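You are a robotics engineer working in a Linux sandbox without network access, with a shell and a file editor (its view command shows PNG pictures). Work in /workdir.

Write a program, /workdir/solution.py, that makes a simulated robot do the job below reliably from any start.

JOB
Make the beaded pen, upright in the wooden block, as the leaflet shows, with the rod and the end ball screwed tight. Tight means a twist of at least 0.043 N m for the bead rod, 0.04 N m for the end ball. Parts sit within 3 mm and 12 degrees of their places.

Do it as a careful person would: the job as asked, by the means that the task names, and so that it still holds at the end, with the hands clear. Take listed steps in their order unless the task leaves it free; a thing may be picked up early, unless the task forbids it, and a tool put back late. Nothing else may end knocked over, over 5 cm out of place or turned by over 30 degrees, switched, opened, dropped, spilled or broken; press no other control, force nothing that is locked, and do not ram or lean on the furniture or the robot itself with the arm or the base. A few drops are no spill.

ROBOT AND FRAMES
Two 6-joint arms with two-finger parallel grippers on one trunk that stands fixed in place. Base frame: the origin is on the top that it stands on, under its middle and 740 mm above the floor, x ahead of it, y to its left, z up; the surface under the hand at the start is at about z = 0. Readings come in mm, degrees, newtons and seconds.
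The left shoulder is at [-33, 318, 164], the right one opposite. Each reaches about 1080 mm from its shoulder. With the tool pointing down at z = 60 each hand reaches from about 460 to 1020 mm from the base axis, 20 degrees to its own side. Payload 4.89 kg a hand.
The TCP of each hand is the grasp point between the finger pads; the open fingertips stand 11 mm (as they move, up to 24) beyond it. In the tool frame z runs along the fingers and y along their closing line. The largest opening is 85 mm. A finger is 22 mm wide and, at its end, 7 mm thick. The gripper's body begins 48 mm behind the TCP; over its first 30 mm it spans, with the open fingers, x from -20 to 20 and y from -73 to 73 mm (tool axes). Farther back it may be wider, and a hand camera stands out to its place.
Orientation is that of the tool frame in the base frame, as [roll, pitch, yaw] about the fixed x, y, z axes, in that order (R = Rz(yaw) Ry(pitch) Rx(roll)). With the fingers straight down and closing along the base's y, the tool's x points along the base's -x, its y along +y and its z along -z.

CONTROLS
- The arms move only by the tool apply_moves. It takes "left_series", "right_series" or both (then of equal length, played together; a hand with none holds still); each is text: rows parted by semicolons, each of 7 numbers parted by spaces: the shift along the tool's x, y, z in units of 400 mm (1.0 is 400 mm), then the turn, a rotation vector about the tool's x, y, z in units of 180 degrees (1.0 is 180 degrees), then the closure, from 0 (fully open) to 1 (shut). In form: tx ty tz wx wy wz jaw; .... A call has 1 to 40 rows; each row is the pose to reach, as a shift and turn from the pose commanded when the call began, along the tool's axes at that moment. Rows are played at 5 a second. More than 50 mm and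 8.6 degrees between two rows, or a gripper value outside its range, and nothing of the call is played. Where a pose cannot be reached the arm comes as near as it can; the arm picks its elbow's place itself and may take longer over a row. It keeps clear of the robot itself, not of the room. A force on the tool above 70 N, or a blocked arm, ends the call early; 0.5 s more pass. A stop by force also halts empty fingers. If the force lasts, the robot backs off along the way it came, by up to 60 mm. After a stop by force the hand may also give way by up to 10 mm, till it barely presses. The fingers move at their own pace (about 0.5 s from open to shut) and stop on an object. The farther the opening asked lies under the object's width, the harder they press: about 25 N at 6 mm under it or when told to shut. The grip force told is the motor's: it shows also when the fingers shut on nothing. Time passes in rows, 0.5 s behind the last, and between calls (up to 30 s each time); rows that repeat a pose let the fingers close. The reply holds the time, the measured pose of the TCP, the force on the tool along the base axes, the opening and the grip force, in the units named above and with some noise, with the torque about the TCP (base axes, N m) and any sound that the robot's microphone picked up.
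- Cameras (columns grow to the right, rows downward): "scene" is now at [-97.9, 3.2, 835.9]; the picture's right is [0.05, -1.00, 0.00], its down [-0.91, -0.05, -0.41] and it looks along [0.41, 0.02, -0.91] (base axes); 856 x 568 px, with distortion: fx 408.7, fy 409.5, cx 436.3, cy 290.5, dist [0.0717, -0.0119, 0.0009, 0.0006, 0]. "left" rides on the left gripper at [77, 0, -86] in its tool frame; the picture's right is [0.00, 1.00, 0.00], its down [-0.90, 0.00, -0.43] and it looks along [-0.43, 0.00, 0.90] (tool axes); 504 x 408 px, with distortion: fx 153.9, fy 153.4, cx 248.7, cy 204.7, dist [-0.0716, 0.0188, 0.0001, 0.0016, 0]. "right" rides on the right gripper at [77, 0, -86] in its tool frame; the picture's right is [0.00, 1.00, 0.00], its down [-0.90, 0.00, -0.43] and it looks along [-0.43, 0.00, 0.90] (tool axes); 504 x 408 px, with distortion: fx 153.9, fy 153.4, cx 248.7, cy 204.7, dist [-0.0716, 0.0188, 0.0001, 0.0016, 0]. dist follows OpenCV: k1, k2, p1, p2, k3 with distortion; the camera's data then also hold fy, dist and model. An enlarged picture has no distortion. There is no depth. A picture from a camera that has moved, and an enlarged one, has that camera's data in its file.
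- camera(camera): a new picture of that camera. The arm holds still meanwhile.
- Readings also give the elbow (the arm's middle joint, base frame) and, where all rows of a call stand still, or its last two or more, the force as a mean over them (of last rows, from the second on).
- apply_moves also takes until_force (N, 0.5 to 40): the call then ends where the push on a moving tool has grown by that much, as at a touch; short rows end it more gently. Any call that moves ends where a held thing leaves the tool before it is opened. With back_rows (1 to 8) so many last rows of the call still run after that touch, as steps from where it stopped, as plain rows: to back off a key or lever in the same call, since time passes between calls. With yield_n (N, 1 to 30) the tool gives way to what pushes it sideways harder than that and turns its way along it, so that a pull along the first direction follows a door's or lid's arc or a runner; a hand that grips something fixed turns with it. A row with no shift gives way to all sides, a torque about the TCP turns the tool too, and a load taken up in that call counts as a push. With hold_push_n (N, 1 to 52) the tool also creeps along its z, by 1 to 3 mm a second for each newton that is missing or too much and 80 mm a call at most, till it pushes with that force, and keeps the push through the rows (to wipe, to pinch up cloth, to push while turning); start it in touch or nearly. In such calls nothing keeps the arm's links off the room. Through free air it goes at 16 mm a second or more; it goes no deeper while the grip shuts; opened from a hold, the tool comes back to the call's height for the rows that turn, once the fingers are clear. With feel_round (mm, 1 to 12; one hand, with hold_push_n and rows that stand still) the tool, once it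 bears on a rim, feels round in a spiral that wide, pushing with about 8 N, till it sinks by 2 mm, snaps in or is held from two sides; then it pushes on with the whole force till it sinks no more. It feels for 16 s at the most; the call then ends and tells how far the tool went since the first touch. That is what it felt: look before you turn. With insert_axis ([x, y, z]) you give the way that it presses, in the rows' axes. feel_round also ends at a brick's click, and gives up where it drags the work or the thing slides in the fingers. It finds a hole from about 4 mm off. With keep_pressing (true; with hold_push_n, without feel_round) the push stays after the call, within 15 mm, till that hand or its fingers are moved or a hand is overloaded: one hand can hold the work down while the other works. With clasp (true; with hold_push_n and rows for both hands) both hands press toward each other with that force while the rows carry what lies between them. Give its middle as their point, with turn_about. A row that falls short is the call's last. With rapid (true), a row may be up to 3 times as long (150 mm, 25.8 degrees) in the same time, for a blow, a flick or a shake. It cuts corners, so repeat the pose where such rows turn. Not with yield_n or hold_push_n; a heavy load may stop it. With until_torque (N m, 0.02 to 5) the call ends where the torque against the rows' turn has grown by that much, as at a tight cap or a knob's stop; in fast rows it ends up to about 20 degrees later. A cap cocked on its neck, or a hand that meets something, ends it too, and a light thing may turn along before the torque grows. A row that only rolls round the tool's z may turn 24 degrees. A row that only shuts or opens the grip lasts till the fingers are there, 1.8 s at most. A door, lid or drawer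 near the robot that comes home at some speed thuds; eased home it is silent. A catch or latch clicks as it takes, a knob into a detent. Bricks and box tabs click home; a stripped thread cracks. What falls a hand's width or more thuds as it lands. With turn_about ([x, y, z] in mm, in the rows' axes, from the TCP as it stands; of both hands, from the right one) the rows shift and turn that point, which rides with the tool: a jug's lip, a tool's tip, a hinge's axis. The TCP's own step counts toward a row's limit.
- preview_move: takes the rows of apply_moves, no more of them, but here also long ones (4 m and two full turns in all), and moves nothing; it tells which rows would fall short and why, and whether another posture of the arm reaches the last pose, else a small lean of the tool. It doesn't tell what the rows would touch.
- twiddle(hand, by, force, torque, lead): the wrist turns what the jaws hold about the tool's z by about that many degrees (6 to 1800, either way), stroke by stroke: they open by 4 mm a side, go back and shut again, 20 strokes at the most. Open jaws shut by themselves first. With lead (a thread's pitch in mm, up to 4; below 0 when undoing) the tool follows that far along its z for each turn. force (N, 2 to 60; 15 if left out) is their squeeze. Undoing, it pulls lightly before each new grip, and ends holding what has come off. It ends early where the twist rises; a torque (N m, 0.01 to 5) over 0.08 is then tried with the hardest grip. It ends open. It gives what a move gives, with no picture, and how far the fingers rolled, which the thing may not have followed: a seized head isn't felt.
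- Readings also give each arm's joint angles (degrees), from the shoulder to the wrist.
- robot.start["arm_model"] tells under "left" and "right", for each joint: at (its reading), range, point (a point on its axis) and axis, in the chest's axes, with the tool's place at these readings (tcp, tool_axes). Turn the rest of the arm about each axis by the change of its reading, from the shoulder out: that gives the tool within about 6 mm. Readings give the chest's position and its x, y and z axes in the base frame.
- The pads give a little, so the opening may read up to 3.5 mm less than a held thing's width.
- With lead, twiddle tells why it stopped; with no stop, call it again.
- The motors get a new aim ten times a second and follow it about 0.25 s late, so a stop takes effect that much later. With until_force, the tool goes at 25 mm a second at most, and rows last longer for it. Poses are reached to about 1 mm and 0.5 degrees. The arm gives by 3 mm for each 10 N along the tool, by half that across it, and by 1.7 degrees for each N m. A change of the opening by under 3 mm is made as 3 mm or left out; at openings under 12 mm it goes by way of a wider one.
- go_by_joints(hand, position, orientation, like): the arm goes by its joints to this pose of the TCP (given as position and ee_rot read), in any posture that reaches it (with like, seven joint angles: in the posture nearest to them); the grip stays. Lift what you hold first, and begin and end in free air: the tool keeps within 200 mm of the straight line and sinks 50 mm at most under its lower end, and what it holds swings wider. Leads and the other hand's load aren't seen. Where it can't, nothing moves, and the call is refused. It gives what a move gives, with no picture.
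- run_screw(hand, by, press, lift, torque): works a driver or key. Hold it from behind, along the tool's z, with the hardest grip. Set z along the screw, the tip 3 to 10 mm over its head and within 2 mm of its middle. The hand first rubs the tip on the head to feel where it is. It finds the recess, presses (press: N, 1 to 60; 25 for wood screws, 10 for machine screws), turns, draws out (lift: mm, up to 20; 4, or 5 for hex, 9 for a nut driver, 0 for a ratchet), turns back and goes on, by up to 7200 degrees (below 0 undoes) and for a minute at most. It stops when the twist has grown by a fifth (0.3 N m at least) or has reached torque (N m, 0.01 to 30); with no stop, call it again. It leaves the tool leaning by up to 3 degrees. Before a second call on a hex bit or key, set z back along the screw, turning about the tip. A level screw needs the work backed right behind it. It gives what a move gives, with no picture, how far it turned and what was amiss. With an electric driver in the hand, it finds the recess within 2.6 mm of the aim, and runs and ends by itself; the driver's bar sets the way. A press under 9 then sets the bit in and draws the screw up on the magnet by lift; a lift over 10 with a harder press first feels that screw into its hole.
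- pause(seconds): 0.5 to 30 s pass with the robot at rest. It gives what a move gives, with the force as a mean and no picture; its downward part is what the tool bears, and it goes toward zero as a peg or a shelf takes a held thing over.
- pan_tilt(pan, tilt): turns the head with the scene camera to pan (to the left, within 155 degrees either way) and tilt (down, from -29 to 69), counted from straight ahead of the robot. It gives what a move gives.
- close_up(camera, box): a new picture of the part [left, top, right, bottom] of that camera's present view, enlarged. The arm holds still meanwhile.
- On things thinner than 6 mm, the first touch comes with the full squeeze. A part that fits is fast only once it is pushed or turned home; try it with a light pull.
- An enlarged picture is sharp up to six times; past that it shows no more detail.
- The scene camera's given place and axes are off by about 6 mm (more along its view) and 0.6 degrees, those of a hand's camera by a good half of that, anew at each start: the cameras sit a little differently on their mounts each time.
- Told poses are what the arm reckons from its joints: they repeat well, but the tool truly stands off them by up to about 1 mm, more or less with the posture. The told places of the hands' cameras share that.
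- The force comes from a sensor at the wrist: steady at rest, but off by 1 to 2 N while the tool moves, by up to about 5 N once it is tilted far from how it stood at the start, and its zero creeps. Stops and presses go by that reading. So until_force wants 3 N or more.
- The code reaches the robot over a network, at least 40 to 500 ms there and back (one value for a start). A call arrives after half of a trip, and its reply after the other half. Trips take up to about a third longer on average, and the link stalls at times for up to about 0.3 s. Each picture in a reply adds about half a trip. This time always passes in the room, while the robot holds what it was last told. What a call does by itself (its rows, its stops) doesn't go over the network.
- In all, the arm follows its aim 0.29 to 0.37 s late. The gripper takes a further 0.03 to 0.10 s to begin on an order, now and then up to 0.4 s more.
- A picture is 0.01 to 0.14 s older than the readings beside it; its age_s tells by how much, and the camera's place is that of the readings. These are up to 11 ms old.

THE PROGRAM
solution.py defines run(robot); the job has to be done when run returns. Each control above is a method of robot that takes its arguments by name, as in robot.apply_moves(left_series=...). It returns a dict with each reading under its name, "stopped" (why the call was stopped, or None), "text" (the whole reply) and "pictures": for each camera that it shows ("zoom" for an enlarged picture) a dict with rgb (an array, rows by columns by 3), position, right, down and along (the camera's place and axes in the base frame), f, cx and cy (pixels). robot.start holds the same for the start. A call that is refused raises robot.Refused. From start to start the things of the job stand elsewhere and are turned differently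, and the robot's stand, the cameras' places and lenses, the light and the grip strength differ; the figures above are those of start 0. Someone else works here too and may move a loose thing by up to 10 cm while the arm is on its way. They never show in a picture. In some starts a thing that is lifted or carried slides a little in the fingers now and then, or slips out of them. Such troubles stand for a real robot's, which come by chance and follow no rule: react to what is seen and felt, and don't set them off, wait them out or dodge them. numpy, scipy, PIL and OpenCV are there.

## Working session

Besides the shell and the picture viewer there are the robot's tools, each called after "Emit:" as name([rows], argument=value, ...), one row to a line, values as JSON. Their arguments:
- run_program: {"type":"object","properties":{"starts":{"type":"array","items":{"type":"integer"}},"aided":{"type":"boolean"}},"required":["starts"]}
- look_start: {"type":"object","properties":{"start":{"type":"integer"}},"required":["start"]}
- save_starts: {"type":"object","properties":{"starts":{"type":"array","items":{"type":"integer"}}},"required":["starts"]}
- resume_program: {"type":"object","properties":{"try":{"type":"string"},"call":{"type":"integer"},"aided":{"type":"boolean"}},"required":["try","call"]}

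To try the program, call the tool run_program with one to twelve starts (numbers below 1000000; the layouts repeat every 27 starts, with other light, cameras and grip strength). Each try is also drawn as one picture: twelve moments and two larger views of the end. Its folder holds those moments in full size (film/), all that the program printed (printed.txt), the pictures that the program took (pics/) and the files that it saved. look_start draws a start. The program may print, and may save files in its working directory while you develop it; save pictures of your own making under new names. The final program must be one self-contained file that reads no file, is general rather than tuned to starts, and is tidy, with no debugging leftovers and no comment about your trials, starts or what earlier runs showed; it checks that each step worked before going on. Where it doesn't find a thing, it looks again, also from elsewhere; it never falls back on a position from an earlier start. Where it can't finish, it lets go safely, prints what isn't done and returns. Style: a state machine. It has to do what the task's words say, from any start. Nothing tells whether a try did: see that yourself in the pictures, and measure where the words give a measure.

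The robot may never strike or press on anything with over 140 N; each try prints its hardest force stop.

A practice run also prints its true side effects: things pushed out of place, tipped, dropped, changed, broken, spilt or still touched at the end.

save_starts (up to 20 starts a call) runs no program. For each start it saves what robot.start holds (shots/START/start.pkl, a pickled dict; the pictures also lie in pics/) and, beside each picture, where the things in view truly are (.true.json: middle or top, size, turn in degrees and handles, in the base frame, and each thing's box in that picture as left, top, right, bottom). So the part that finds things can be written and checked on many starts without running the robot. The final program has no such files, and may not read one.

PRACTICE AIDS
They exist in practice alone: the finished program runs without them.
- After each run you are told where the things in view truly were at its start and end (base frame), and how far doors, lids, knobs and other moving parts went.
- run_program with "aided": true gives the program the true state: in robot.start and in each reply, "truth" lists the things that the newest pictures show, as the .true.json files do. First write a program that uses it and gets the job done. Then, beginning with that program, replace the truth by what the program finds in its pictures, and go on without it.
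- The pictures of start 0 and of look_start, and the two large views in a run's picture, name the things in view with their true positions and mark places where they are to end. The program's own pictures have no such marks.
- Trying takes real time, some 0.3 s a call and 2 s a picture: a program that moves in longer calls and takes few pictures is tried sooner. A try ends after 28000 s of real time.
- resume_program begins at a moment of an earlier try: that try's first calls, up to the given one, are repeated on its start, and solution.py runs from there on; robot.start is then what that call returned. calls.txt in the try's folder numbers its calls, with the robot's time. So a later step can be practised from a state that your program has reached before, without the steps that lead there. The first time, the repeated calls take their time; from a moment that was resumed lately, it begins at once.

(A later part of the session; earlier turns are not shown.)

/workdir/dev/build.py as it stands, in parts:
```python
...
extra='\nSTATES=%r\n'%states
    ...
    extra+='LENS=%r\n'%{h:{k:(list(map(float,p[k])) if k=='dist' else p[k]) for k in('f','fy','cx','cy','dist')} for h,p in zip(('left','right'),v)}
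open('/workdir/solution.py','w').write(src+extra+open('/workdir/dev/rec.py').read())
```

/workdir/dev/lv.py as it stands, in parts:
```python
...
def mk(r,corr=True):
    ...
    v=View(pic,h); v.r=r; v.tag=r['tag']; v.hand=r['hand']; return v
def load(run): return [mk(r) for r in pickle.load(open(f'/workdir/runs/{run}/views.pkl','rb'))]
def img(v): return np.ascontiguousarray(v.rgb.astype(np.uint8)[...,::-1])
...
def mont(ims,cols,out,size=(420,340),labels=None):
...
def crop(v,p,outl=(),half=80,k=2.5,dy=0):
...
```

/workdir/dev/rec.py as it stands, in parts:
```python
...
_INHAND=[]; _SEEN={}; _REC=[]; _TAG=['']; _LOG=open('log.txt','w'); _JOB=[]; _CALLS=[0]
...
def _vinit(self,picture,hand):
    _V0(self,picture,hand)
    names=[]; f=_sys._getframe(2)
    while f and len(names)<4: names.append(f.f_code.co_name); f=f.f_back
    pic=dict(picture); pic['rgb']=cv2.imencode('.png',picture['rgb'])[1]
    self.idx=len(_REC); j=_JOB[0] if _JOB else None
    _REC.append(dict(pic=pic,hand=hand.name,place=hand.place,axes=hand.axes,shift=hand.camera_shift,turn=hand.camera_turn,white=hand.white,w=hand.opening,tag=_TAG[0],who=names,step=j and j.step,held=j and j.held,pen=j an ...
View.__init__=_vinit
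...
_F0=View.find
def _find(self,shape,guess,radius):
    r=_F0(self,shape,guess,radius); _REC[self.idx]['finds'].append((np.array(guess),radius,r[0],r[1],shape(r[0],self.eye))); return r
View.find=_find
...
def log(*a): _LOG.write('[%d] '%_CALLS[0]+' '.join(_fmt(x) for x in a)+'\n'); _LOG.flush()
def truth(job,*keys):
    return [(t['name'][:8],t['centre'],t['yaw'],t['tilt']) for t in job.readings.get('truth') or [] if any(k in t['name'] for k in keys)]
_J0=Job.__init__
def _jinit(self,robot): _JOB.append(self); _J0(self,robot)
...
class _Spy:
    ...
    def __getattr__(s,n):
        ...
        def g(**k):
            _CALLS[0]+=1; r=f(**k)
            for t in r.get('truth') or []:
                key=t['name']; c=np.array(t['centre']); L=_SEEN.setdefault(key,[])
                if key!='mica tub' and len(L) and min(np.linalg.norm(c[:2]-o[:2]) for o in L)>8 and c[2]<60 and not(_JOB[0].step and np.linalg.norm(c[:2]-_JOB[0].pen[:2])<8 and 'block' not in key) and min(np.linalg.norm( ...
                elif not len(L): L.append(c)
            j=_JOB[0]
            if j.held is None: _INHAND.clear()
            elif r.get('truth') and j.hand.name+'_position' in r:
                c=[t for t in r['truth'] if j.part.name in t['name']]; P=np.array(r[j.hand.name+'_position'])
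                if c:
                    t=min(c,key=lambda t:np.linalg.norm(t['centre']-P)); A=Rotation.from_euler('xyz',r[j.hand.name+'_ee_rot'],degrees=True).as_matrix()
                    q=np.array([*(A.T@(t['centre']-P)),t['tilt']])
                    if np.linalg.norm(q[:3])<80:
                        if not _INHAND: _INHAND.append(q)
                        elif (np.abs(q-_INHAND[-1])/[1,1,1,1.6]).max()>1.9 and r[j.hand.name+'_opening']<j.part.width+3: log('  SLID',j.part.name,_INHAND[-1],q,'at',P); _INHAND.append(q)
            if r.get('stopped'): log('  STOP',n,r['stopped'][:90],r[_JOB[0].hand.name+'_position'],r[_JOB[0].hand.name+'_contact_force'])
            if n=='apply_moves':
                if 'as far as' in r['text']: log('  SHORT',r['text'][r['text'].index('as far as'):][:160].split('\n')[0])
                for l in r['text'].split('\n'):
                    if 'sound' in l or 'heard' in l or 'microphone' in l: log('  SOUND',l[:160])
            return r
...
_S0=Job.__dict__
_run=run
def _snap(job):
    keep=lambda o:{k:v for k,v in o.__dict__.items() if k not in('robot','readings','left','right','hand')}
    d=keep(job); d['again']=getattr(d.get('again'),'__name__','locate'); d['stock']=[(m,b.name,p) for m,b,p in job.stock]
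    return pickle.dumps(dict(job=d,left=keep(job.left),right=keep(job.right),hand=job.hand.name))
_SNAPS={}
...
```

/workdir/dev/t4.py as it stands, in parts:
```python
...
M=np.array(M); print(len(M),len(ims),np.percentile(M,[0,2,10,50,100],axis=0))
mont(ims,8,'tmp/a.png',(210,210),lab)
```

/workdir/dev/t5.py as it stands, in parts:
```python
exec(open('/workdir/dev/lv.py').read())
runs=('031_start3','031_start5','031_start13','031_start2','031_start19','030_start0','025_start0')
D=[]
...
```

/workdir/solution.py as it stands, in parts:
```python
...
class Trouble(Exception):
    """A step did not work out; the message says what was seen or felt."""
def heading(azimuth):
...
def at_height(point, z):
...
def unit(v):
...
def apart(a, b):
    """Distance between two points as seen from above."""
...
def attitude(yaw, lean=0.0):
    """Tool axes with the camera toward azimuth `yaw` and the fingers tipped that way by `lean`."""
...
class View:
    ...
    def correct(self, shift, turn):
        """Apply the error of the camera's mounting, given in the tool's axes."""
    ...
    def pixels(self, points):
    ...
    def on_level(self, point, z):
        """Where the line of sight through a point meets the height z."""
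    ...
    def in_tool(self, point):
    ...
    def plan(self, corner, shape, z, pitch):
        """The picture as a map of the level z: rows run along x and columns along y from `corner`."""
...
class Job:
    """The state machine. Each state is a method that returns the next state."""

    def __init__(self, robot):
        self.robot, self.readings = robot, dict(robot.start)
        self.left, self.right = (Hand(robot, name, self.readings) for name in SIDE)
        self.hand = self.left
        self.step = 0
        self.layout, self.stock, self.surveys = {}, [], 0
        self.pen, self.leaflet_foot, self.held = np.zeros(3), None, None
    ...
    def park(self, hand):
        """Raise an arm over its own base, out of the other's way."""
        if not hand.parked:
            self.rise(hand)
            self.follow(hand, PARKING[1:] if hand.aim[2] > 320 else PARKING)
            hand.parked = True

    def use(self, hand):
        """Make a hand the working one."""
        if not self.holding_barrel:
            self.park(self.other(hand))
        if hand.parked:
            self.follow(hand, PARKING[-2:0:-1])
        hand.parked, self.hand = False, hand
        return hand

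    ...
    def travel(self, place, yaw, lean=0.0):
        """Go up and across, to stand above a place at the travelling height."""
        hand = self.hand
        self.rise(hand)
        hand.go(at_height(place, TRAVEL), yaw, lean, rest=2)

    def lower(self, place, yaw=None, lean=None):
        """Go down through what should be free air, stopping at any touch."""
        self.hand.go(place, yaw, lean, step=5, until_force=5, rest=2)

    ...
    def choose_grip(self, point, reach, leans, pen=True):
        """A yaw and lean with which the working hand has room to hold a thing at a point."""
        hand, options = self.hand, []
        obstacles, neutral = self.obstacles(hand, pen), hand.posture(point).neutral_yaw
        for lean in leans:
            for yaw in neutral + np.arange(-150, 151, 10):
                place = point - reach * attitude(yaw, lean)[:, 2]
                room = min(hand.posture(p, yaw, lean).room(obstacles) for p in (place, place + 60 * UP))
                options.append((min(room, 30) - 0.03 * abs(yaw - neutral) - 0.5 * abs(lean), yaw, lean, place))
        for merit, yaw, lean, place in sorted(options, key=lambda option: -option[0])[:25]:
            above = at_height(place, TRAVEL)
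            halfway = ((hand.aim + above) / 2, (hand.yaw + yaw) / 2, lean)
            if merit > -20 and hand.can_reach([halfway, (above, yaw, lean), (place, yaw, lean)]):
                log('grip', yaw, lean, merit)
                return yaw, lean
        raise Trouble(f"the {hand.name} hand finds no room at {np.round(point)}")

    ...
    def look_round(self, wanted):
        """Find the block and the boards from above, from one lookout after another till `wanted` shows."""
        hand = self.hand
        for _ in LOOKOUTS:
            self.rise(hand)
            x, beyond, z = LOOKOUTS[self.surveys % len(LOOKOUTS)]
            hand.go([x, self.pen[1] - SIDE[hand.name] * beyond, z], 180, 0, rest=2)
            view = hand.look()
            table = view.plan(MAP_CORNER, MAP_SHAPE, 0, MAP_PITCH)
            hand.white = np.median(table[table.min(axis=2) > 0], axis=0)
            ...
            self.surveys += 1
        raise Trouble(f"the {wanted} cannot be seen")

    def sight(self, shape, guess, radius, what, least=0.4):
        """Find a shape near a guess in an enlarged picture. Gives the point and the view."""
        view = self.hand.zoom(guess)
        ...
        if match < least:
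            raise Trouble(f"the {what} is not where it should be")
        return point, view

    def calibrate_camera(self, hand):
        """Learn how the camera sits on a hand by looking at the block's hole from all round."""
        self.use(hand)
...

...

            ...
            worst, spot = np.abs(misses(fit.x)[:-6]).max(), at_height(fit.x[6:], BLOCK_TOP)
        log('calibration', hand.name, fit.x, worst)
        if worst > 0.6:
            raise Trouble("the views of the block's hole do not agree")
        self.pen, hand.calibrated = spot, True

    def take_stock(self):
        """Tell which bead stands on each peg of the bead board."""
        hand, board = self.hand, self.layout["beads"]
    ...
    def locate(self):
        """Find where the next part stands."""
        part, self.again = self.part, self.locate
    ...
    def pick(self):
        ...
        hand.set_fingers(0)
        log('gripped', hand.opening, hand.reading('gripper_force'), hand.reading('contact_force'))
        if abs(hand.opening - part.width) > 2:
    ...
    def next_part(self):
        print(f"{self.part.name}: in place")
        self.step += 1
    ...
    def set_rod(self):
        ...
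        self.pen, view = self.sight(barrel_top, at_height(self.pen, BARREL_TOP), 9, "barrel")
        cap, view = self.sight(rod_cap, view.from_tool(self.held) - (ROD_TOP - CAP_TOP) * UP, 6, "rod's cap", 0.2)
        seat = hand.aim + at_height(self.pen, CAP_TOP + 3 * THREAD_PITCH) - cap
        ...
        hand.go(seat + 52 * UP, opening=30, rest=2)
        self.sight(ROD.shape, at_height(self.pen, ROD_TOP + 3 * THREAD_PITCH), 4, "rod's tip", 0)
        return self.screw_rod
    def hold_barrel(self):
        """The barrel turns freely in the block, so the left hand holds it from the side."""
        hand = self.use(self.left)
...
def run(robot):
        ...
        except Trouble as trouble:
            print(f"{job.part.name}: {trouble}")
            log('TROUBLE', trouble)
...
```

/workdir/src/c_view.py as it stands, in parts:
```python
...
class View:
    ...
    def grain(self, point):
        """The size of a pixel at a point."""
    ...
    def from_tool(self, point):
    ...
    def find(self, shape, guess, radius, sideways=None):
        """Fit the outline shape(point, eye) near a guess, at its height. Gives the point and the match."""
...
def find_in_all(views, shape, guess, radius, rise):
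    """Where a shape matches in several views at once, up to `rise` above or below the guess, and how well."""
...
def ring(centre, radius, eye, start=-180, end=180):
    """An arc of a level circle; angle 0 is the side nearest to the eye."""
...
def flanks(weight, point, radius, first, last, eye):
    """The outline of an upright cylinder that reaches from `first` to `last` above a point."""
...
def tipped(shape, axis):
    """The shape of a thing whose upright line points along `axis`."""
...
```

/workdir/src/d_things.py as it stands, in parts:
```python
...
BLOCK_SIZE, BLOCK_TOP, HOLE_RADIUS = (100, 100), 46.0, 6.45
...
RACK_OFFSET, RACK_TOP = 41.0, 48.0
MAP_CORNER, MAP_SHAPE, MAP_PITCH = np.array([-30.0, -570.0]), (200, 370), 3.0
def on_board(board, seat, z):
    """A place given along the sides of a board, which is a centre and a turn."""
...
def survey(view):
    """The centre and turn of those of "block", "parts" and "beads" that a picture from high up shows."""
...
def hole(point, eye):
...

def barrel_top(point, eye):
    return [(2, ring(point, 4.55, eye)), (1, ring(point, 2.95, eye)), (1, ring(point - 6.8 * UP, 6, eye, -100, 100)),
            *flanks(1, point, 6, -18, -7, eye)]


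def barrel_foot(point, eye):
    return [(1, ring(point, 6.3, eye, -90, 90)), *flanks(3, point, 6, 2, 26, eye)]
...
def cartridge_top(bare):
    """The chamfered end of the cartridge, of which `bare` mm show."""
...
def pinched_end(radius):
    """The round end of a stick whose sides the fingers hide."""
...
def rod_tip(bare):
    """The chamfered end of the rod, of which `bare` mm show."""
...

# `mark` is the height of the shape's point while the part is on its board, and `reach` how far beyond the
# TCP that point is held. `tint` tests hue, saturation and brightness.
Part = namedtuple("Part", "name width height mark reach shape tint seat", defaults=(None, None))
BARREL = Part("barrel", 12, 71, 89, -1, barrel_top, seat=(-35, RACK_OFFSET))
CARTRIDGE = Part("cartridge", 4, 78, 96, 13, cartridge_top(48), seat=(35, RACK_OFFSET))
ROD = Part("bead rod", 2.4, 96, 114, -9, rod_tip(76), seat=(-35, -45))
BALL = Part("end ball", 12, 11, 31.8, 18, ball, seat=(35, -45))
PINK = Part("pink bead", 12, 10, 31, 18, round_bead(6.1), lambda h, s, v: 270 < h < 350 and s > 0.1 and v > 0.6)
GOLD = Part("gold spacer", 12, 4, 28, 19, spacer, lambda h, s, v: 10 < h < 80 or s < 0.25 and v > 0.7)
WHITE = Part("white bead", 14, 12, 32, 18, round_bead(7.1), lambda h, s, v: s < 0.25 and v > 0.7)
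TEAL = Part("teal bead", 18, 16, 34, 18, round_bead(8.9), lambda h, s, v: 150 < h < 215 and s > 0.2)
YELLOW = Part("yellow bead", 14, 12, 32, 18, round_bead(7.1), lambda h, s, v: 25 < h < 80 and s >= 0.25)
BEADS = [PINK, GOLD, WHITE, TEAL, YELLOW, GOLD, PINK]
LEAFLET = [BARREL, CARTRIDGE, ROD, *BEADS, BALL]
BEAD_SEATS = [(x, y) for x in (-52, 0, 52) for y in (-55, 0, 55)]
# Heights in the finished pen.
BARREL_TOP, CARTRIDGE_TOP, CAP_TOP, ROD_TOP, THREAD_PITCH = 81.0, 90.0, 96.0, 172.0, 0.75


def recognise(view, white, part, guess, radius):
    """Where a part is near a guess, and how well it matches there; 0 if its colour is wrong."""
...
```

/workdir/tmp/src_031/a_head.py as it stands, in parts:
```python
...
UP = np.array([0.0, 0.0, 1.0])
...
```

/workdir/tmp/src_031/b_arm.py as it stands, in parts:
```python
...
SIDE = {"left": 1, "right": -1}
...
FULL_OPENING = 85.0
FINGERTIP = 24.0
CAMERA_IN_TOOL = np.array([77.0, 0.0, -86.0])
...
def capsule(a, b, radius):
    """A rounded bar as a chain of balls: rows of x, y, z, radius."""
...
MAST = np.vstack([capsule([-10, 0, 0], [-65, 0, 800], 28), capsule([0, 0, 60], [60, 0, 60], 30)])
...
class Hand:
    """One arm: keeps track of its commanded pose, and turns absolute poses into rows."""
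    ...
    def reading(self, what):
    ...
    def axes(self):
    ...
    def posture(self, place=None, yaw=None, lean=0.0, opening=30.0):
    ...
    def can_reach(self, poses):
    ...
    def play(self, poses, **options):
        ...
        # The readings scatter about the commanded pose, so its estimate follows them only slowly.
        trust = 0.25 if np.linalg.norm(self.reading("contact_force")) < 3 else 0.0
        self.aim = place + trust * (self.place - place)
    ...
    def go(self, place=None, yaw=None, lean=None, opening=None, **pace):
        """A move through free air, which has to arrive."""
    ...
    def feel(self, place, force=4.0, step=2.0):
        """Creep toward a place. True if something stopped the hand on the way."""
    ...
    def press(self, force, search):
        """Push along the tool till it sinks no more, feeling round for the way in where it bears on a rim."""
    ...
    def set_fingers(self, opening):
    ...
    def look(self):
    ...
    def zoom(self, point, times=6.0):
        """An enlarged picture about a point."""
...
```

```bash
cd /workdir && python3 - <<'E'
p='src/d_things.py'; s=open(p).read()
a=s.index('def barrel_top'); b=s.index('def barrel_foot')
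s=s[:a]+'''def barrel_top(point, eye):
    return [(1.5, ring(point - 0.45 * UP, 4.5, eye)), (1, ring(point, 4.07, eye)), (1, ring(point, 3.6, eye)),
            (0.7, ring(point - 0.5 * UP, 3.1, eye, 100, 260)), *flanks(1.2, point, 6, -18, -8, eye)]


'''+s[b:]
open(p,'w').write(s)
E
cat > dev/t2.py <<'E'
exec(open('/workdir/dev/lv.py').read())
ims=[];lab=[]
runs=('031_start3','031_start5','031_start13','031_start2','031_start19','030_start0','025_start0')
for i in (17,24,30,39,23):
  for run in runs:
    R=pickle.load(open(f'/workdir/runs/{run}/views.pkl','rb')); v=mk(R[i]); sh=barrel_top
    if i==23: h=v.r['held'].copy(); h[1]=0; g=v.from_tool(h); p,m=v.find(sh,g,8,1.5)
    else: g=R[i]['finds'][0][2]; p,m=v.find(sh,g+[2,-3,0],9)
    print(run,i,round(m,2),p,(v.tool_axes.T@(p-g))[:2])
    k=v.grain(p); half=int(8/k)
    ims.append(crop(v,p,[(w,c[::3]) for w,c in sh(p,v.eye)],half=half,k=105/half)); lab.append(f'{run[4:]} {m:.2f}')
mont(ims,7,'tmp/a.png',(210,210),lab)
E
python3 dev/t2.py
```

```text
031_start3 17 0.66 [388.79 286.04  89.  ] [-0.51  0.05]
031_start5 17 0.64 [314.44 132.27  89.  ] [-0.49  0.1 ]
031_start13 17 0.67 [225.31 185.81  89.  ] [-0.19 -0.18]
031_start2 17 0.69 [283.54  80.64  89.  ] [-0.03 -0.04]
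031_start19 17 0.65 [373.11 133.6   89.  ] [-0.54  0.15]
030_start0 17 0.73 [322.32 231.87  89.  ] [-0.09  0.02]
025_start0 17 0.62 [322.79 232.96  89.  ] [-0.72  0.27]
031_start3 24 0.78 [278.11  18.86  81.  ] [0.67 0.06]
031_start5 24 0.65 [252.94 -99.64  81.  ] [-0.29 -0.01]
031_start13 24 0.65 [153.59 -42.91  81.  ] [0.78 0.12]
031_start2 24 0.66 [ 171.5  -176.18   81.  ] [-0.22 -0.01]
031_start19 24 0.66 [ 294.53 -114.9    81.  ] [-0.26 -0.03]
030_start0 24 0.76 [235.92 -25.15  81.  ] [-0.39  0.03]
025_start0 24 0.71 [232.62 -26.38  81.  ] [-0.31 -0.02]
031_start3 30 0.7 [278.31  19.56  81.  ] [-0.61  0.42]
031_start5 30 0.56 [253.71 -99.17  81.  ] [-1.02 -0.09]
031_start13 30 0.64 [153.69 -43.14  81.  ] [-0.17 -0.04]
031_start2 30 0.58 [ 172.39 -176.67   81.  ] [-0.53 -0.27]
031_start19 30 0.62 [ 295.1  -114.77   81.  ] [-0.64 -0.23]
030_start0 30 0.73 [235.97 -25.48  81.  ] [-0.03 -0.04]
025_start0 30 0.67 [232.88 -26.53  81.  ] [-0.1  -0.03]
031_start3 39 0.61 [278.52  19.39  81.  ] [ 0.89 -0.01]
031_start5 39 0.62 [ 252.74 -100.51   81.  ] [-0.41 -0.02]
031_start13 39 0.62 [153.89 -43.16  81.  ] [-0.16 -0.1 ]
031_start2 39 0.63 [ 171.76 -176.03   81.  ] [-0.36  0.3 ]
031_start19 39 0.61 [ 294.97 -114.54   81.  ] [-0.82 -0.15]
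030_start0 39 0.59 [235.65 -25.    81.  ] [-0.21 -0.  ]
025_start0 39 0.62 [233.52 -25.71  81.  ] [-0.18 -0.26]
031_start3 23 0.53 [287.88  30.57 131.88] [-0.68 -0.54]
031_start5 23 0.55 [262.02 -92.74 130.99] [-1.37 -0.01]
031_start13 23 0.67 [163.09 -30.02 131.63] [-1.74 -0.02]
031_start2 23 0.56 [ 180.8  -169.03  131.08] [-0.31  0.37]
031_start19 23 0.52 [ 307.39 -107.12  131.38] [-0.5   0.21]
030_start0 23 0.59 [239.58 -17.94 131.43] [-0.19  0.23]
025_start0 23 0.5 [240.21 -18.11 131.43] [-0.62  0.11]
```

View /workdir/tmp/a.png

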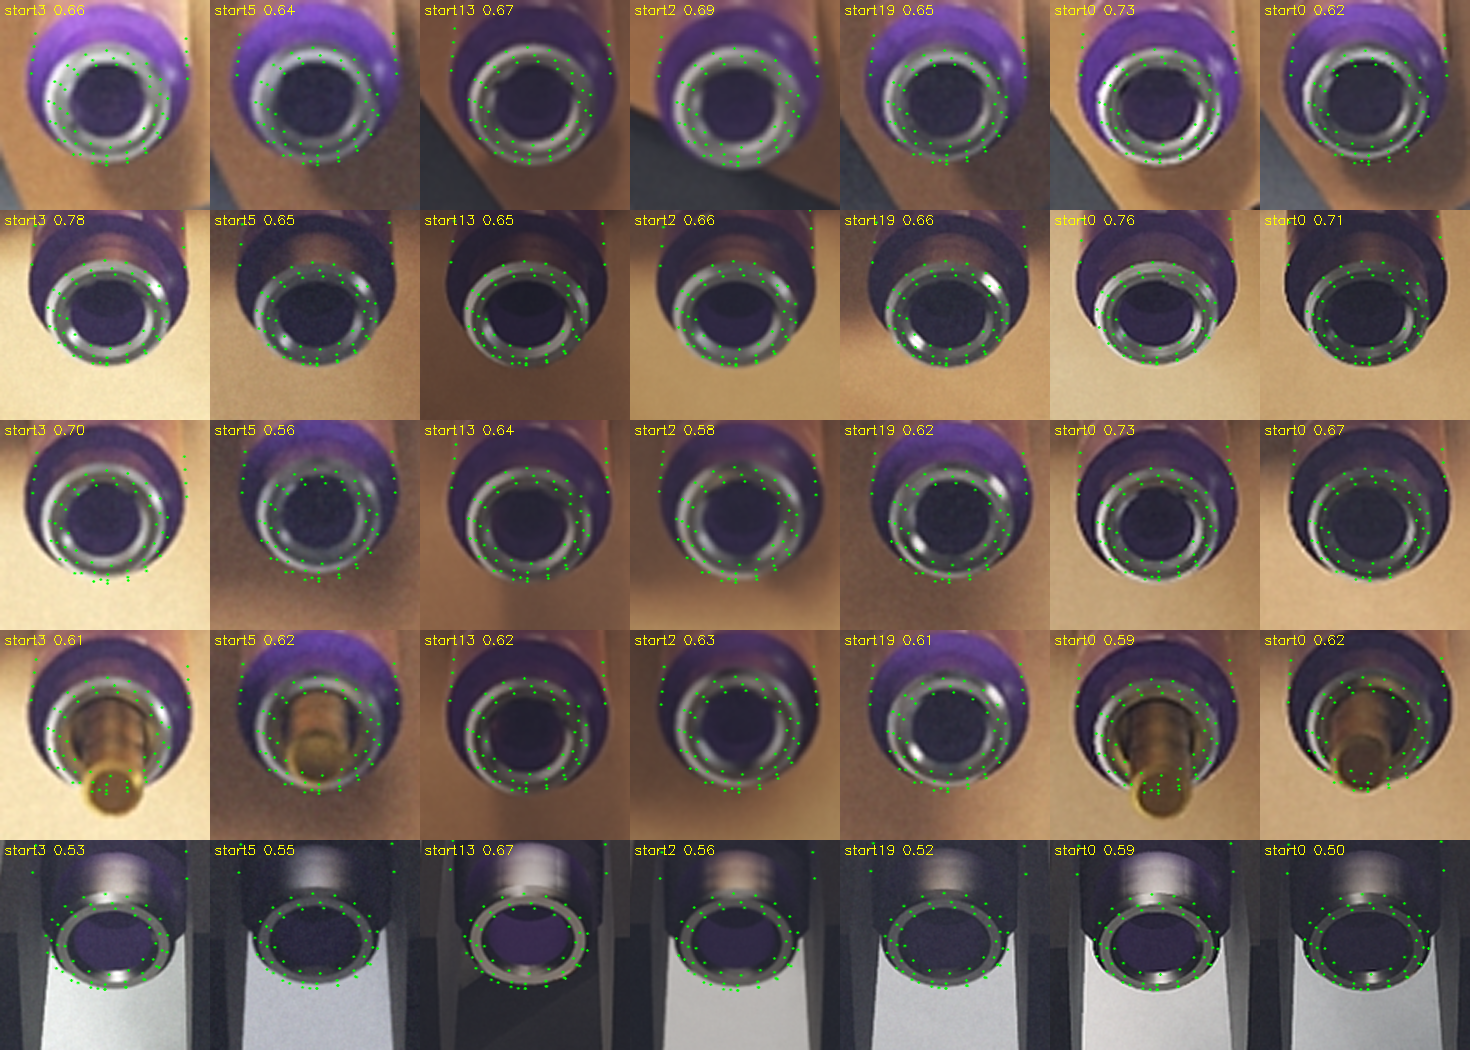

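```bash
cd /workdir && python3 - <<'E'
p='src/d_things.py'; s=open(p).read()
s=s.replace('''[(1.5, ring(point - 0.45 * UP, 4.5, eye)), (1, ring(point, 4.07, eye))''','''[(2, ring(point - 0.45 * UP, 4.5, eye)), (1, ring(point, 4.07, eye))''').replace("*flanks(1.2, point, 6, -18, -8, eye)","*flanks(2, point, 6, -16, -6, eye)")
a=s.index('# `mark` is'); b=s.index('BALL = Part')
s=s[:a]+'''# `mark` is the height of the shape's point while the part is on its board, and `reach` how far beyond the
# TCP that point is held. `tint` tests hue, saturation and brightness. A long part has `ends`: the shapes of
# its upper and lower end as they show in the hand, and the length between them.
Part = namedtuple("Part", "name width height mark reach shape tint seat ends", defaults=(None, None, None))
Ends = namedtuple("Ends", "upper lower length")
BARREL = Part("barrel", 12, 71, 89, -1, barrel_top, seat=(-35, RACK_OFFSET),
              ends=Ends(barrel_top, barrel_shoulder, 54))
CARTRIDGE = Part("cartridge", 4, 78, 96, 9, cartridge_top(48), seat=(35, RACK_OFFSET),
                 ends=Ends(pinched_end(1.7), cartridge_shoulder, 71))
ROD = Part("bead rod", 2.4, 96, 114, -20, rod_tip(76), seat=(-35, -45), ends=Ends(rod_tip(6), rod_cap, 76))
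'''+s[b:]
s=s.replace("270 < h < 350 and s > 0.1 and v > 0.6","270 < h < 350 and s > 0.05 and v > 0.6")
s=s.replace('''BARREL_TOP, CARTRIDGE_TOP, CAP_TOP, ROD_TOP, THREAD_PITCH = 81.0, 90.0, 96.0, 172.0, 0.75
''','''BARREL_TOP, CARTRIDGE_TOP, CAP_TOP, ROD_TOP, BALL_CENTRE = 81.0, 90.0, 96.0, 172.0, 172.5
THREAD_LENGTH = 2.25
''')
s+='''

class Load:
    """A part in the fingers: its point and its upright line, in the tool's axes."""

    def __init__(self, part, point, axis):
        self.part, self.point, self.axis = part, point, axis

    @property
    def lead(self):
        """The point that is aimed: a long part's lower end, else the part's centre."""
        return self.point - (self.part.ends.length if self.part.ends else 0) * self.axis

    @property
    def lean(self):
        """The hand's lean at which the part is upright."""
        return np.degrees(np.arctan2(self.axis[0], -self.axis[2]))

    def gauge(self, hand):
        """See how the part sits now, for it may have slid or tipped between the pads."""
        (self.gauge_ends if self.part.ends else self.gauge_round)(hand)
        log('gauge', self.point, self.lead, self.lean, truth(None, self.part.name))

    def best_tip(self, view, shape, point, pivot, tips):
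        """Find a shape for each angle by which the part may have tipped. Gives the best point and turn."""
        options = []
        for tip in tips:
            turn = Rotation.from_euler("y", tip, degrees=True)
            found, match = view.find(tipped(shape, view.tool_axes @ turn.apply(self.axis)),
                                     view.from_tool(pivot + turn.apply(point - pivot)), 6, 2)
            options.append((match - 0.002 * abs(tip), found, turn))
        match, found, turn = max(options, key=lambda option: option[0])
        log('   tips', np.array([o[0] for o in options]), view)
        if match < 0.3:
            raise Trouble(f"the {self.part.name} does not show in the fingers")
        return found, turn

    def gauge_round(self, hand):
        view = hand.zoom(hand.place + hand.axes @ self.point)
        found, turn = self.best_tip(view, self.part.shape, self.point, self.point, (0,) if self.part is BALL else TIPS)
        # A part that has slid toward the fingertips shows as if it lay nearer to the camera's side.
        slide = max(0.0, view.in_tool(found)[0] - self.point[0] - 0.8) / 0.75
        self.point, self.axis = view.in_tool(view.on_level(found, found[2] - slide)), turn.apply(self.axis)

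    def gauge_ends(self, hand):
        ends = self.part.ends
        pivot = self.point + self.axis * ((max(self.point[2], PAD_START) + FINGERTIP) / 2 - self.point[2]) / self.axis[2]
        view = hand.zoom(hand.place + hand.axes @ self.lead)
        lower, turn = self.best_tip(view, ends.lower, self.lead, pivot, TIPS)
        eye, lower = view.in_tool(view.eye), view.in_tool(lower)
        upper = pivot + turn.apply(self.point - pivot)
        view = hand.zoom(hand.place + hand.axes @ upper)
        found, match = view.find(tipped(ends.upper, view.tool_axes @ turn.apply(self.axis)), view.from_tool(upper), 8, 1)
        log('   upper', view.in_tool(found), upper, match, view)
        upper = view.in_tool(found) if match > 0.35 else upper

        def on_sight_lines(depths):
            return eye + depths[0] * (upper - eye), eye + depths[1] * (lower - eye)

        def misses(depths):
            top, end = on_sight_lines(depths)
            return [np.linalg.norm(top - end) - ends.length, np.cross(pivot - top, unit(end - top))[1]]
        top, end = on_sight_lines(least_squares(misses, [1, 1]).x)
        self.point, self.axis = top, unit(top - end)
'''
s=s.replace('''class Load:''','''TIPS = (0, -9, 9, -18, 18, -27, 27)


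class Load:''')
open(p,'w').write(s)
p='src/b_arm.py'; s=open(p).read()
s=s.replace("FINGERTIP = 24.0","PAD_START, FINGERTIP = -14.0, 24.0")
open(p,'w').write(s)
E
cat > src/e_job.py <<'E'


# --------------------------------------------------------------------------- the job

TRAVEL = 235.0
LOOKOUTS = [(290, 100, 380), (320, 180, 330), (330, 0, 400), (280, -80, 380)]
# The left hand's way to its parking place, as x, y, z and yaw. It keeps the elbow in, off a wall beside the robot.
PARKING = [(300, 0, 300, 160), (300, 40, 520, 160), (220, 110, 660, 140), (90, 140, 690, 125)]
HOLD_HEIGHT, HOLD_LEAN, HOLD_REACH = 61.5, 73.0, 16.0
# One picture does not tell a slide along the fingers from a shift across them, so later tries aim to either side.
NUDGES = (0, 0, 1.3, -1.3, 2.6, -2.6)
TIGHT = 0.07
MOST_TROUBLES = 5


class Job:
    """The state machine. Each state is a method that returns the next state."""

    def __init__(self, robot):
        self.robot, self.readings = robot, dict(robot.start)
        self.left, self.right = (Hand(robot, name, self.readings) for name in SIDE)
        self.hand, self.again = self.left, self.start
        self.step = 0
        self.layout, self.stock, self.surveys = {}, [], 0
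        self.pen, self.source, self.leaflet_foot = np.zeros(3), None, None
        self.load, self.holding_barrel = None, False

    @property
    def part(self):
        return LEAFLET[min(self.step, len(LEAFLET) - 1)]

    @property
    def carrier(self):
        return self.left if self.part in BEADS else self.right

    @property
    def stack(self):
        """The height on the rod up to which the beads reach so far."""
        return CAP_TOP + sum(part.height for part in LEAFLET[:self.step] if part in BEADS)

    # ---- getting about

    def other(self, hand):
        return self.left if hand is self.right else self.right

    def follow(self, hand, way):
        side = SIDE[hand.name]
        for x, y, z, yaw in way:
            hand.go([x, side * y, z], 180 + side * (yaw - 180), 0)

    def park(self, hand):
        """Raise an arm over its own base, out of the other's way."""
        if not hand.parked:
            self.rise(hand)
            self.follow(hand, PARKING[1:] if hand.aim[2] > 320 else PARKING)
            hand.parked = True

    def use(self, hand):
        """Make a hand the working one."""
        if not self.holding_barrel:
            self.park(self.other(hand))
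        if hand.parked:
            hand.parked = False
            self.follow(hand, PARKING[-2:0:-1])
        self.hand = hand
        return hand

    def rise(self, hand):
        if hand.lean > 50:
            hand.go(at_height(hand.aim, 280))
            hand.go(at_height(hand.aim, 340), lean=0)
        elif hand.aim[2] < TRAVEL - 2:
            hand.go(at_height(hand.aim, TRAVEL))

    def travel(self, place, yaw, lean=0.0):
        """Go up and across, to stand above a place at the travelling height."""
        self.rise(self.hand)
        self.hand.go(at_height(place, max(TRAVEL, place[2])), yaw, lean, rest=2)

    def lower(self, place, yaw=None, lean=None):
        """Go down through what should be free air, stopping at any touch."""
        self.hand.go(place, yaw, lean, step=5, until_force=5, rest=2)

    def obstacles(self, hand, pen=True):
        """Balls that a hand keeps clear of, with their margins. The two tools may work close together."""
        other = self.other(hand).posture()
        found = [np.vstack([MAST, other.root, other.limb, other.wrist]) + [0, 0, 0, 12], other.tool - [0, 0, 0, 10]]
        found += [capsule([self.leaflet_foot[0], y, 0], [self.leaflet_foot[0] + 134, y, 265], 12)
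                  for y in self.leaflet_foot[1] + np.arange(-240, 241, 30)]
        if pen:
            found.append(capsule(at_height(self.pen, BLOCK_TOP), at_height(self.pen, ROD_TOP + 8), 12))
        return np.vstack(found)

    def choose_grip(self, point, reach, leans, swing=0.0, pen=True):
        """A yaw and lean with which the working hand has room to hold a point, and to swing clockwise round it."""
        hand, options = self.hand, []
        obstacles, neutral = self.obstacles(hand, pen), hand.posture(point).neutral_yaw
        for rank, lean in enumerate(leans):
            for yaw in neutral + np.arange(swing - 150, 151, 10):
                poses = [(point - reach * attitude(y, lean)[:, 2], y, lean)
                         for y in np.linspace(yaw, yaw - swing, 3 if swing else 1)]
                poses.insert(0, (poses[0][0] + 60 * UP, yaw, lean))
                room = min(hand.posture(*pose).room(obstacles) for pose in poses)
                options.append((min(room, 30) - 0.03 * abs(yaw - swing / 2 - neutral) - 5 * rank, poses))
        for merit, poses in sorted(options, key=lambda option: -option[0])[:25]:
            place, yaw, lean = poses[0]
            above = at_height(place, max(TRAVEL, place[2]))
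            halfway = ((hand.aim + above) / 2, (hand.yaw + yaw) / 2, lean)
            if merit > -20 and hand.can_reach([halfway, (above, yaw, lean), *poses]):
                log('grip', yaw, lean, merit)
                return yaw, lean
        raise Trouble(f"the {hand.name} hand finds no room at {np.round(point)}")

    # ---- looking

    def look_round(self, wanted):
        """Find the block and the boards from above, from one lookout after another till `wanted` shows."""
        hand = self.hand
        for _ in LOOKOUTS:
            self.rise(hand)
            x, beyond, z = LOOKOUTS[self.surveys % len(LOOKOUTS)]
            hand.go([x, self.pen[1] - SIDE[hand.name] * beyond, z], 180, 0, rest=2)
            view = hand.look()
            table = view.plan(MAP_CORNER, MAP_SHAPE, 0, MAP_PITCH)
            hand.white = np.median(table[table.min(axis=2) > 0], axis=0)
            self.layout = survey(view)
            log('layout', self.layout)
            if "block" in self.layout and wanted in self.layout:
                if apart(self.pen, self.layout["block"][0]) > 6:
                    self.pen = self.layout["block"][0]
                if self.leaflet_foot is None:
                    # The leaflet stands behind the block, and the arms keep out of that space.
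                    self.leaflet_foot = self.pen + [185, 60, 0]
                return
            self.surveys += 1
        raise Trouble(f"the {wanted} cannot be seen")

    def sight(self, shape, guess, radius, what, least=0.4):
        """Find a shape near a guess in an enlarged picture. Gives the point and the view."""
        view = self.hand.zoom(guess)
        point, match = view.find(shape, guess, radius)
        log('sight', what, point, point - guess, match, view)
        if match < least:
            raise Trouble(f"the {what} is not where it should be")
        return point, view

    def pinpoint(self, shape, z, what, turn, rise=0.0, least=0.4):
        """Place a shape on the pen from two sides; between the pictures the hand turns round the pen."""
        hand, guess = self.hand, at_height(self.pen, z)
        views = [hand.zoom(guess)]
        hand.go(yaw=hand.yaw + turn, about=guess, rest=2)
        views.append(hand.zoom(guess))
        point, match = find_in_all(views, shape, guess, 9, rise)
        log('pinpoint', what, point, point - guess, match, views)
        if match < least:
            raise Trouble(f"the {what} is not where it should be")
        return point

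    def look_down(self, shape, z, what, rise=0.0):
        """Place a shape on the pen with the empty hand, which ends above it."""
        yaw, _ = self.choose_grip(at_height(self.pen, TRAVEL), 0, (0,), swing=90, pen=False)
        self.travel(self.pen, yaw)
        return self.pinpoint(shape, z, what, -90, rise)

    def calibrate_camera(self, hand):
        """Learn how the camera sits on a hand by looking at the block's hole from all round."""
        self.use(hand)
        hand.camera_shift, hand.camera_turn = np.zeros(3), np.eye(3)
        self.look_round("block")
        spot, sightings = at_height(self.pen, BLOCK_TOP), []
        neutral = hand.posture(spot + 50 * UP).neutral_yaw
        self.travel(spot, neutral)

        def misses(x):
            hand.camera_shift, hand.camera_turn = x[:3], Rotation.from_rotvec(x[3:6], degrees=True).as_matrix()
            found = []
            for view, pixel in sightings:
                view.correct(hand.camera_shift, hand.camera_turn)
                found += list((view.pixels(at_height(x[6:], BLOCK_TOP)) - pixel) * view.grain(spot))
            return np.concatenate([found, x[:3] / 30, x[3:6] / 3.5])

        for turn, height, back in ((0, 200, 0), (-90, 130, 0), (-90, 85, 0), (0, 85, 60), (0, 85, 0),
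                                   (90, 85, 0), (90, 160, 60)):
            hand.go(at_height(spot, height) - back * heading(neutral + turn), neutral + turn, rest=2)
            point, view = self.sight(hole, spot, 14 if len(sightings) < 2 else 5, "block's hole")
            sightings.append((view, view.pixels(point)))
            fit = least_squares(misses, [0, 0, 0, 0, 0, 0, *spot[:2]])
            worst, spot = np.abs(misses(fit.x)[:-6]).max(), at_height(fit.x[6:], BLOCK_TOP)
        log('calibration', hand.name, fit.x, worst)
        if worst > 0.6:
            raise Trouble("the views of the block's hole do not agree")
        self.pen, hand.calibrated = spot, True

    def take_stock(self):
        """Tell which bead stands on each peg of the bead board."""
        hand, board = self.hand, self.layout["beads"]
        self.travel(board[0] + [25, 50, 0], hand.posture(at_height(board[0], TRAVEL)).neutral_yaw + 60)
        self.stock = []
        for seat in BEAD_SEATS:
            view = hand.zoom(on_board(board, seat, PINK.mark))
            kinds = [(*recognise(view, hand.white, bead, on_board(board, seat, bead.mark), 10), bead)
                     for bead in dict.fromkeys(BEADS)]
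            point, match, bead = max(kinds, key=lambda kind: kind[1])
            log('stock', seat, bead.name, match, point, view)
            if match > 0.45:
                self.stock.append((match, bead, point))

    # ---- handling

    def grip(self, part):
        opening = self.hand.set_fingers(0)
        log('gripped', opening, self.hand.reading('gripper_force'), self.hand.reading('contact_force'))
        if abs(opening - part.width) > 2:
            raise Trouble(f"the fingers shut to {opening:.1f} mm on the {part.name}")

    def let_go(self):
        self.hand.set_fingers(self.part.width + 8)
        self.load = None

    def hand_place(self, point, yaw):
        """Where the hand stands when the load is upright with its lead at a point."""
        return point - attitude(yaw, self.load.lean) @ self.load.lead

    def mate(self, shape, mouth, what, hover, near, entered, lowest, search=False):
        """Lower the load onto a shape at the height `mouth` on the pen, and give that shape's place.

        The other heights are those of the load's lead: it is aimed at `hover`, creeps from `near`,
        has found its way in at `entered`, and goes on till it touches, or to `lowest`.
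        """
        hand, load = self.hand, self.load
        for nudge in NUDGES:
            first, _ = self.choose_grip(at_height(self.pen, lowest), load.lead[2], (load.lean,), swing=80, pen=False)
            aside = 10 * heading(first) if load.part.ends else 0
            place = self.hand_place(at_height(self.pen, hover) - aside, first)
            self.travel(place, first, load.lean)
            self.lower(place)
            target = self.pinpoint(shape, mouth, what, -80)
            load.gauge(hand)
            yaw, _ = self.choose_grip(at_height(target, lowest), load.lead[2], (load.lean,), pen=False) \
                if abs(load.lean - hand.lean) > 6 else (hand.yaw, None)
            over = self.hand_place(at_height(target, 0) + nudge * heading(yaw), yaw)
            hand.go(over + hover * UP, yaw, load.lean, rest=2)
            touched = hand.feel(over + near * UP, step=5) or hand.feel(over + entered * UP, 3, step=0.7)
            log('mate', nudge, touched, hand.place - over, hand.reading('contact_force'))
            if touched and search and hand.place[2] < over[2] + near:
                hand.press(6, 2)
                log('pressed', hand.place - over, hand.reading('contact_force'))
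            if hand.place[2] < over[2] + entered + 0.7:
                far = entered - lowest > 8
                touched = hand.feel(at_height(hand.aim, over[2] + lowest), 6 if far else 3, step=3 if far else 0.5)
                log('home', touched, hand.place - over, lowest, hand.reading('contact_force'))
                return target
            hand.go(over + hover * UP, step=10)
        raise Trouble(f"it does not go onto the {what}")

    def hold_barrel(self):
        """The barrel turns freely in the block, so the left hand holds it from the side."""
        if self.holding_barrel:
            return
        hand = self.use(self.left)
        obstacles, axis = self.obstacles(hand, pen=False), at_height(self.pen, HOLD_HEIGHT)

        def room(yaw):
            along = attitude(yaw, HOLD_LEAN)[:, 2]
            return min(hand.posture(axis - (HOLD_REACH + back) * along + rise * UP, yaw, HOLD_LEAN).room(obstacles)
                       for back, rise in ((0, 0), (40, 0), (40, 160)))
        yaw = max(range(205, 281, 5), key=lambda yaw: min(room(yaw), 60) - 0.2 * abs(yaw - 240))
        log('hold', yaw, [round(room(y)) for y in range(205, 281, 5)])
        ready = axis - (HOLD_REACH + 40) * attitude(yaw, HOLD_LEAN)[:, 2]
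        hand.go(at_height(ready, 340), yaw, 0, opening=36)
        hand.go(at_height(ready, 280), yaw, HOLD_LEAN)
        hand.go(at_height(ready, 200))
        self.lower(ready)
        foot, view = self.sight(barrel_foot, at_height(self.pen, BLOCK_TOP), 5, "barrel", 0.4)
        # This slanting view tells the barrel's place across the fingers better than its distance.
        across = view.tool_axes[:, 1]
        self.lower(hand.aim + axis + across * (across @ (foot - axis)) - view.from_tool([0, 0, HOLD_REACH]))
        self.holding_barrel = True
        self.grip(BARREL)
        hand.zoom(axis + 20 * UP)  # dev

    def release_barrel(self):
        if self.holding_barrel:
            self.park(self.right)
            hand = self.hand = self.left
            hand.set_fingers(30)
            hand.go(hand.aim - 40 * hand.aim_axes[:, 2], step=15)
            self.holding_barrel = False
            self.rise(hand)

    def wrench(self, part, axis, last, weigh):
        """Grip, turn clockwise to the yaw `last` or till it resists, and let go. Gives the twist that it bore."""
        hand = self.hand
        self.grip(part)
        if not hand.slide(yaw=last, about=axis, until_torque=TIGHT):
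            hand.go(yaw=max(last, hand.yaw - 12), about=axis, turn_step=3)
            weigh = True
        loaded = hand.twist(axis) if weigh else 0.0
        hand.set_fingers(part.width + 11)
        twist = loaded - hand.twist(axis) if weigh else 0.0
        log('wrench', hand.yaw, twist, hand.reading('contact_force'), truth(self, 'ball', 'rod', 'barrel'))
        return twist

    def next_part(self):
        print(f"{self.part.name}: in place")
        self.step += 1
        return self.locate if self.step < len(LEAFLET) else self.inspect

    # ---- the states

    def start(self):
        for hand in (self.left, self.right):
            hand.go(at_height(hand.aim, max(hand.aim[2], 400)), opening=30)
        self.follow(self.right, [(330, 330, 620, 170), *PARKING[2:]])
        self.right.parked = True
        return self.calibrate

    def calibrate(self):
        self.again = self.calibrate
        for hand in (self.left, self.right):
            if not hand.calibrated:
                self.calibrate_camera(hand)
        return self.locate

    def locate(self):
        """Find where the next part stands."""
        part, self.again = self.part, self.locate
        self.use(self.carrier)
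        if part in BEADS:
            if not any(bead is part for _, bead, _ in self.stock):
                self.look_round("beads")
                self.take_stock()
            choices = [entry for entry in self.stock if entry[1] is part]
            if not choices:
                raise Trouble("there is none on the board")
            best = max(choices, key=lambda entry: entry[0])
            self.stock = [entry for entry in self.stock if entry is not best]
            self.source = best[2]
        else:
            self.look_round("parts")
            self.source = on_board(self.layout["parts"], part.seat, part.mark)
        return self.pick

    def pick(self):
        part, hand, point = self.part, self.hand, self.source
        yaw, lean = self.choose_grip(point, part.reach, (0, -10, -20) if part in BEADS else (0,))
        along = attitude(yaw, lean)[:, 2]
        hand.jaw = 1 - 30 / FULL_OPENING
        self.travel(point - 42 * along, yaw, lean)
        for radius, reach in ((10, 42), (3, part.reach + abs(lean) / 10)):
            view = hand.zoom(point)
            found, match = recognise(view, hand.white, part, point, radius)
            log('pick', part.name, found, found - point, match, view)
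            if match < 0.38:
                raise Trouble("it is not where it should be")
            point = self.source = found
            self.lower(point - reach * along)
        self.grip(part)
        self.load = Load(part, hand.aim_axes.T @ (point - hand.aim) * [1, 0, 1], hand.aim_axes[2])
        self.again = {BARREL: self.seat_barrel, CARTRIDGE: self.seat_cartridge, ROD: self.set_rod,
                      BALL: self.set_ball}.get(part, self.thread_bead)
        hand.go(hand.aim + 40 * UP, step=8)
        return self.again

    def seat_barrel(self):
        home = BARREL_TOP - BARREL.ends.length
        self.pen = self.mate(hole, BLOCK_TOP, "block's hole", 77, 51, 42, home + 1, search=True)
        return self.leave

    def seat_cartridge(self):
        clear = BARREL_TOP + 2 + FINGERTIP + abs(self.load.lean) / 5 - self.load.lead[2]
        self.mate(barrel_top, BARREL_TOP, "barrel", 101, 92, 77, clear)
        return self.leave

    def set_rod(self):
        self.mate(barrel_top, BARREL_TOP, "barrel", 124, 105, 100.3, CAP_TOP - 1)
        return self.leave

    def thread_bead(self):
        hand, load = self.hand, self.load
        on_tip = ROD_TOP + self.part.height / 2
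        lowest = max(ROD_TOP - 43, self.stack + 2 + FINGERTIP + abs(load.lean) / 5) - load.point[2]
        tip = self.mate(rod_tip(ROD_TOP - self.stack), ROD_TOP, "rod's tip", on_tip + 17, on_tip + 3, on_tip - 4.5, lowest)
        self.sight(rod_tip(20), at_height(hand.place + hand.axes @ load.point, ROD_TOP), 3, "rod's tip", 0)
        return self.leave

    def set_ball(self):
        self.hold_barrel()
        hand = self.use(self.right)
        self.mate(rod_tip(7), ROD_TOP, "rod's tip", 196, 181, 175.2, BALL_CENTRE - 2)
        # A first part of a turn starts the thread, so that the ball stays when the fingers open.
        hand.slide(yaw=hand.yaw - 60, about=hand.aim + hand.aim_axes @ self.load.point, until_torque=TIGHT)
        return self.leave

    def leave(self):
        """Let go of the part and draw back, to look at it."""
        self.let_go()
        self.again = self.check
        return self.check

    def check(self):
        """See that the part is on the pen."""
        part, hand = self.part, self.use(self.carrier)
        shape, z = {BARREL: (barrel_top, BARREL_TOP), CARTRIDGE: (cartridge_top(9), CARTRIDGE_TOP),
                    ROD: (ROD.shape, ROD_TOP + THREAD_LENGTH), BALL: (ball, BALL_CENTRE + 1.5)
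                    }.get(part, (part.shape, self.stack + part.height / 2))
        height = 42 + (ROD_TOP if part in BEADS else z)
        if hand.aim[2] < height:
            hand.go(at_height(hand.aim, height), step=20)
        else:
            self.travel(self.pen, self.choose_grip(at_height(self.pen, height), 0, (0,), pen=False)[0])
        hand.go(at_height(self.pen, height), lean=0, opening=30, rest=2)
        view = hand.zoom(at_height(self.pen, z))
        point, match = recognise(view, hand.white, part._replace(shape=shape), at_height(self.pen, z), 6)
        log('check', part.name, point, point - at_height(self.pen, z), match, view, truth(self, part.name, 'block'))
        if match < 0.42:
            log('NOTE check failed')
        if part is BARREL:
            self.pen = point
        return self.screw_rod if part is ROD else self.screw_ball if part is BALL else self.next_part()

    def screw_rod(self):
        """Spin the rod down by its tip."""
        self.again = self.screw_rod
        self.hold_barrel()
        hand = self.use(self.right)
        tip = self.look_down(ROD.shape, ROD_TOP + 1, "rod's tip", rise=2)
        first = hand.posture(tip).neutral_yaw + 120
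        place = at_height(tip, ROD_TOP - 6)
        self.lower(place, first)
        for stroke in range(5):
            hand.go(place - 0.5 * stroke * UP, first)
            self.grip(ROD)
            hand.go(hand.aim - 0.6 * UP, first - 240)
            hand.set_fingers(16)
        log(truth(self, 'rod', 'barrel'))
        return self.tighten_rod

    def tighten_rod(self):
        """The thin rod slips in the fingers, so its cap takes the last of the turn, from a slant."""
        hand = self.hand
        axis = at_height(self.look_down(rod_cap, CAP_TOP, "rod's cap", rise=1), CAP_TOP - 4)
        first, lean = self.choose_grip(axis, 18, (-25, 25), swing=36, pen=False)
        place = axis - 18 * attitude(first, lean)[:, 2]
        hand.jaw = 1 - 24 / FULL_OPENING
        self.travel(place, first, lean)
        self.lower(place)
        for _ in range(6):
            if self.wrench(BARREL, axis, first - 36, weigh=True) > TIGHT:
                break
            hand.go(yaw=first, about=axis)
        else:
            log('NOTE not tight')
        hand.go(at_height(hand.aim, TRAVEL), step=15)
        self.release_barrel()
        return self.next_part()

    def screw_ball(self):
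        self.again = self.screw_ball
        self.hold_barrel()
        hand = self.use(self.right)
        centre = self.look_down(ball, BALL_CENTRE + 1, "ball", rise=2)
        first = hand.posture(centre).neutral_yaw + 120
        self.lower(at_height(centre, BALL_CENTRE + 1.5 + BALL.reach), first)
        for _ in range(8):
            if self.wrench(BALL, centre, first - 240, weigh=False) > TIGHT:
                break
            hand.go(hand.aim - 0.4 * UP, first)
        else:
            raise Trouble("it does not come tight")
        self.rise(hand)
        self.release_barrel()
        return self.next_part()

    def inspect(self):
        """See that the finished pen stands upright; it can lean a little in its hole."""
        self.again = self.inspect
        hand = self.use(self.right)
        hand.set_fingers(30)
        centre = self.look_down(ball, BALL_CENTRE, "ball", rise=2)
        foot = self.pinpoint(barrel_foot, BLOCK_TOP, "barrel", 90)
        log('inspect', centre, foot, apart(centre, foot), truth(self, 'ball', 'block'))
        if apart(centre, foot) > 2:
            self.lower(at_height(centre, BALL_CENTRE + BALL.reach))
            self.grip(BALL)
            hand.go(at_height(foot, hand.aim[2]), step=1, rest=2)
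            hand.set_fingers(30)
            raise Trouble("the pen leaned, and has been set straight")
        print("The pen is finished.")
        return None

    def recover(self):
        """After a trouble: take stock of the hands, look round afresh, and go back to the step."""
        hand = self.carrier
        if self.load and hand.set_fingers(0) < self.part.width - 2:
            log('LOST', self.part.name, truth(self, self.part.name))
            self.load, self.again = None, self.locate
        if not self.load:
            hand.set_fingers(max(30, hand.opening))
        self.release_barrel()
        self.use(hand)
        self.stock = []
        self.look_round("block")
        log(truth(self, self.part.name))
        return self.again

    def give_up(self):
        """Set down what is held where it came from, and clear the hands."""
        self.release_barrel()
        hand = self.use(self.carrier)
        if self.load:
            yaw, lean = self.choose_grip(self.source, self.load.point[2], (self.load.lean,))
            place = self.source - attitude(yaw, lean) @ self.load.point
            self.travel(place, yaw, lean)
            hand.feel(place, step=4)
            self.let_go()
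        self.rise(hand)
        return None


def run(robot):
    job = Job(robot)
    state, troubles = job.start, Counter()
    while state:
        log('==', state.__name__, job.readings["time"])
        try:
            state = state()
        except (Trouble, robot.Refused) as trouble:
            print(f"{job.part.name}: {trouble}")
            log('TROUBLE', trouble)
            troubles[job.step] += 1
            state = (job.recover if troubles[job.step] < MOST_TROUBLES
                     else job.give_up if troubles[job.step] < MOST_TROUBLES + 2 else None)
    if job.step < len(LEAFLET):
        print("Not done:", ", ".join(part.name for part in LEAFLET[job.step:]))
E
python3 - <<'E'
p='/workdir/dev/rec.py'; s=open(p).read()
s=s.replace("held=j and j.held,","held=j and j.load and j.load.point,axis=j and j.load and j.load.axis,")
s=s.replace("def _find(self,shape,guess,radius):\n    r=_F0(self,shape,guess,radius);","def _find(self,shape,guess,radius,sideways=None):\n    r=_F0(self,shape,guess,radius,sideways);")
s=s.replace("def truth(job,*keys):\n","def truth(job,*keys):\n    job=_JOB[0]\n")
s=s.replace("if j.held is None: _INHAND.clear()","if j.load is None: _INHAND.clear()")
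s=s.replace("j.hand.name+","j.carrier.name+")
a=s.index("_S0=Job"); s=s[:a]+'''_run=run
def run(robot):
    try: _run(_Spy(robot))
    finally: pickle.dump(_REC,open('views.pkl','wb'))
'''
open(p,'w').write(s)
open('/workdir/dev/build.py','w').write('''# build.py [extra.py ...] -> dev solution.py
import sys,glob
src=''.join(open(f).read() for f in sorted(glob.glob('/workdir/src/*.py')))
open('/workdir/solution.py','w').write(src+''.join('\\n'+open(f).read() for f in sys.argv[1:])+'\\n'+open('/workdir/dev/rec.py').read())
''')
E
python3 dev/build.py && python3 -m pyflakes solution.py 2>&1 | head; python3 -c "import ast;ast.parse(open('/workdir/solution.py').read())"
```

```text
python3.13: No module named pyflakes
```

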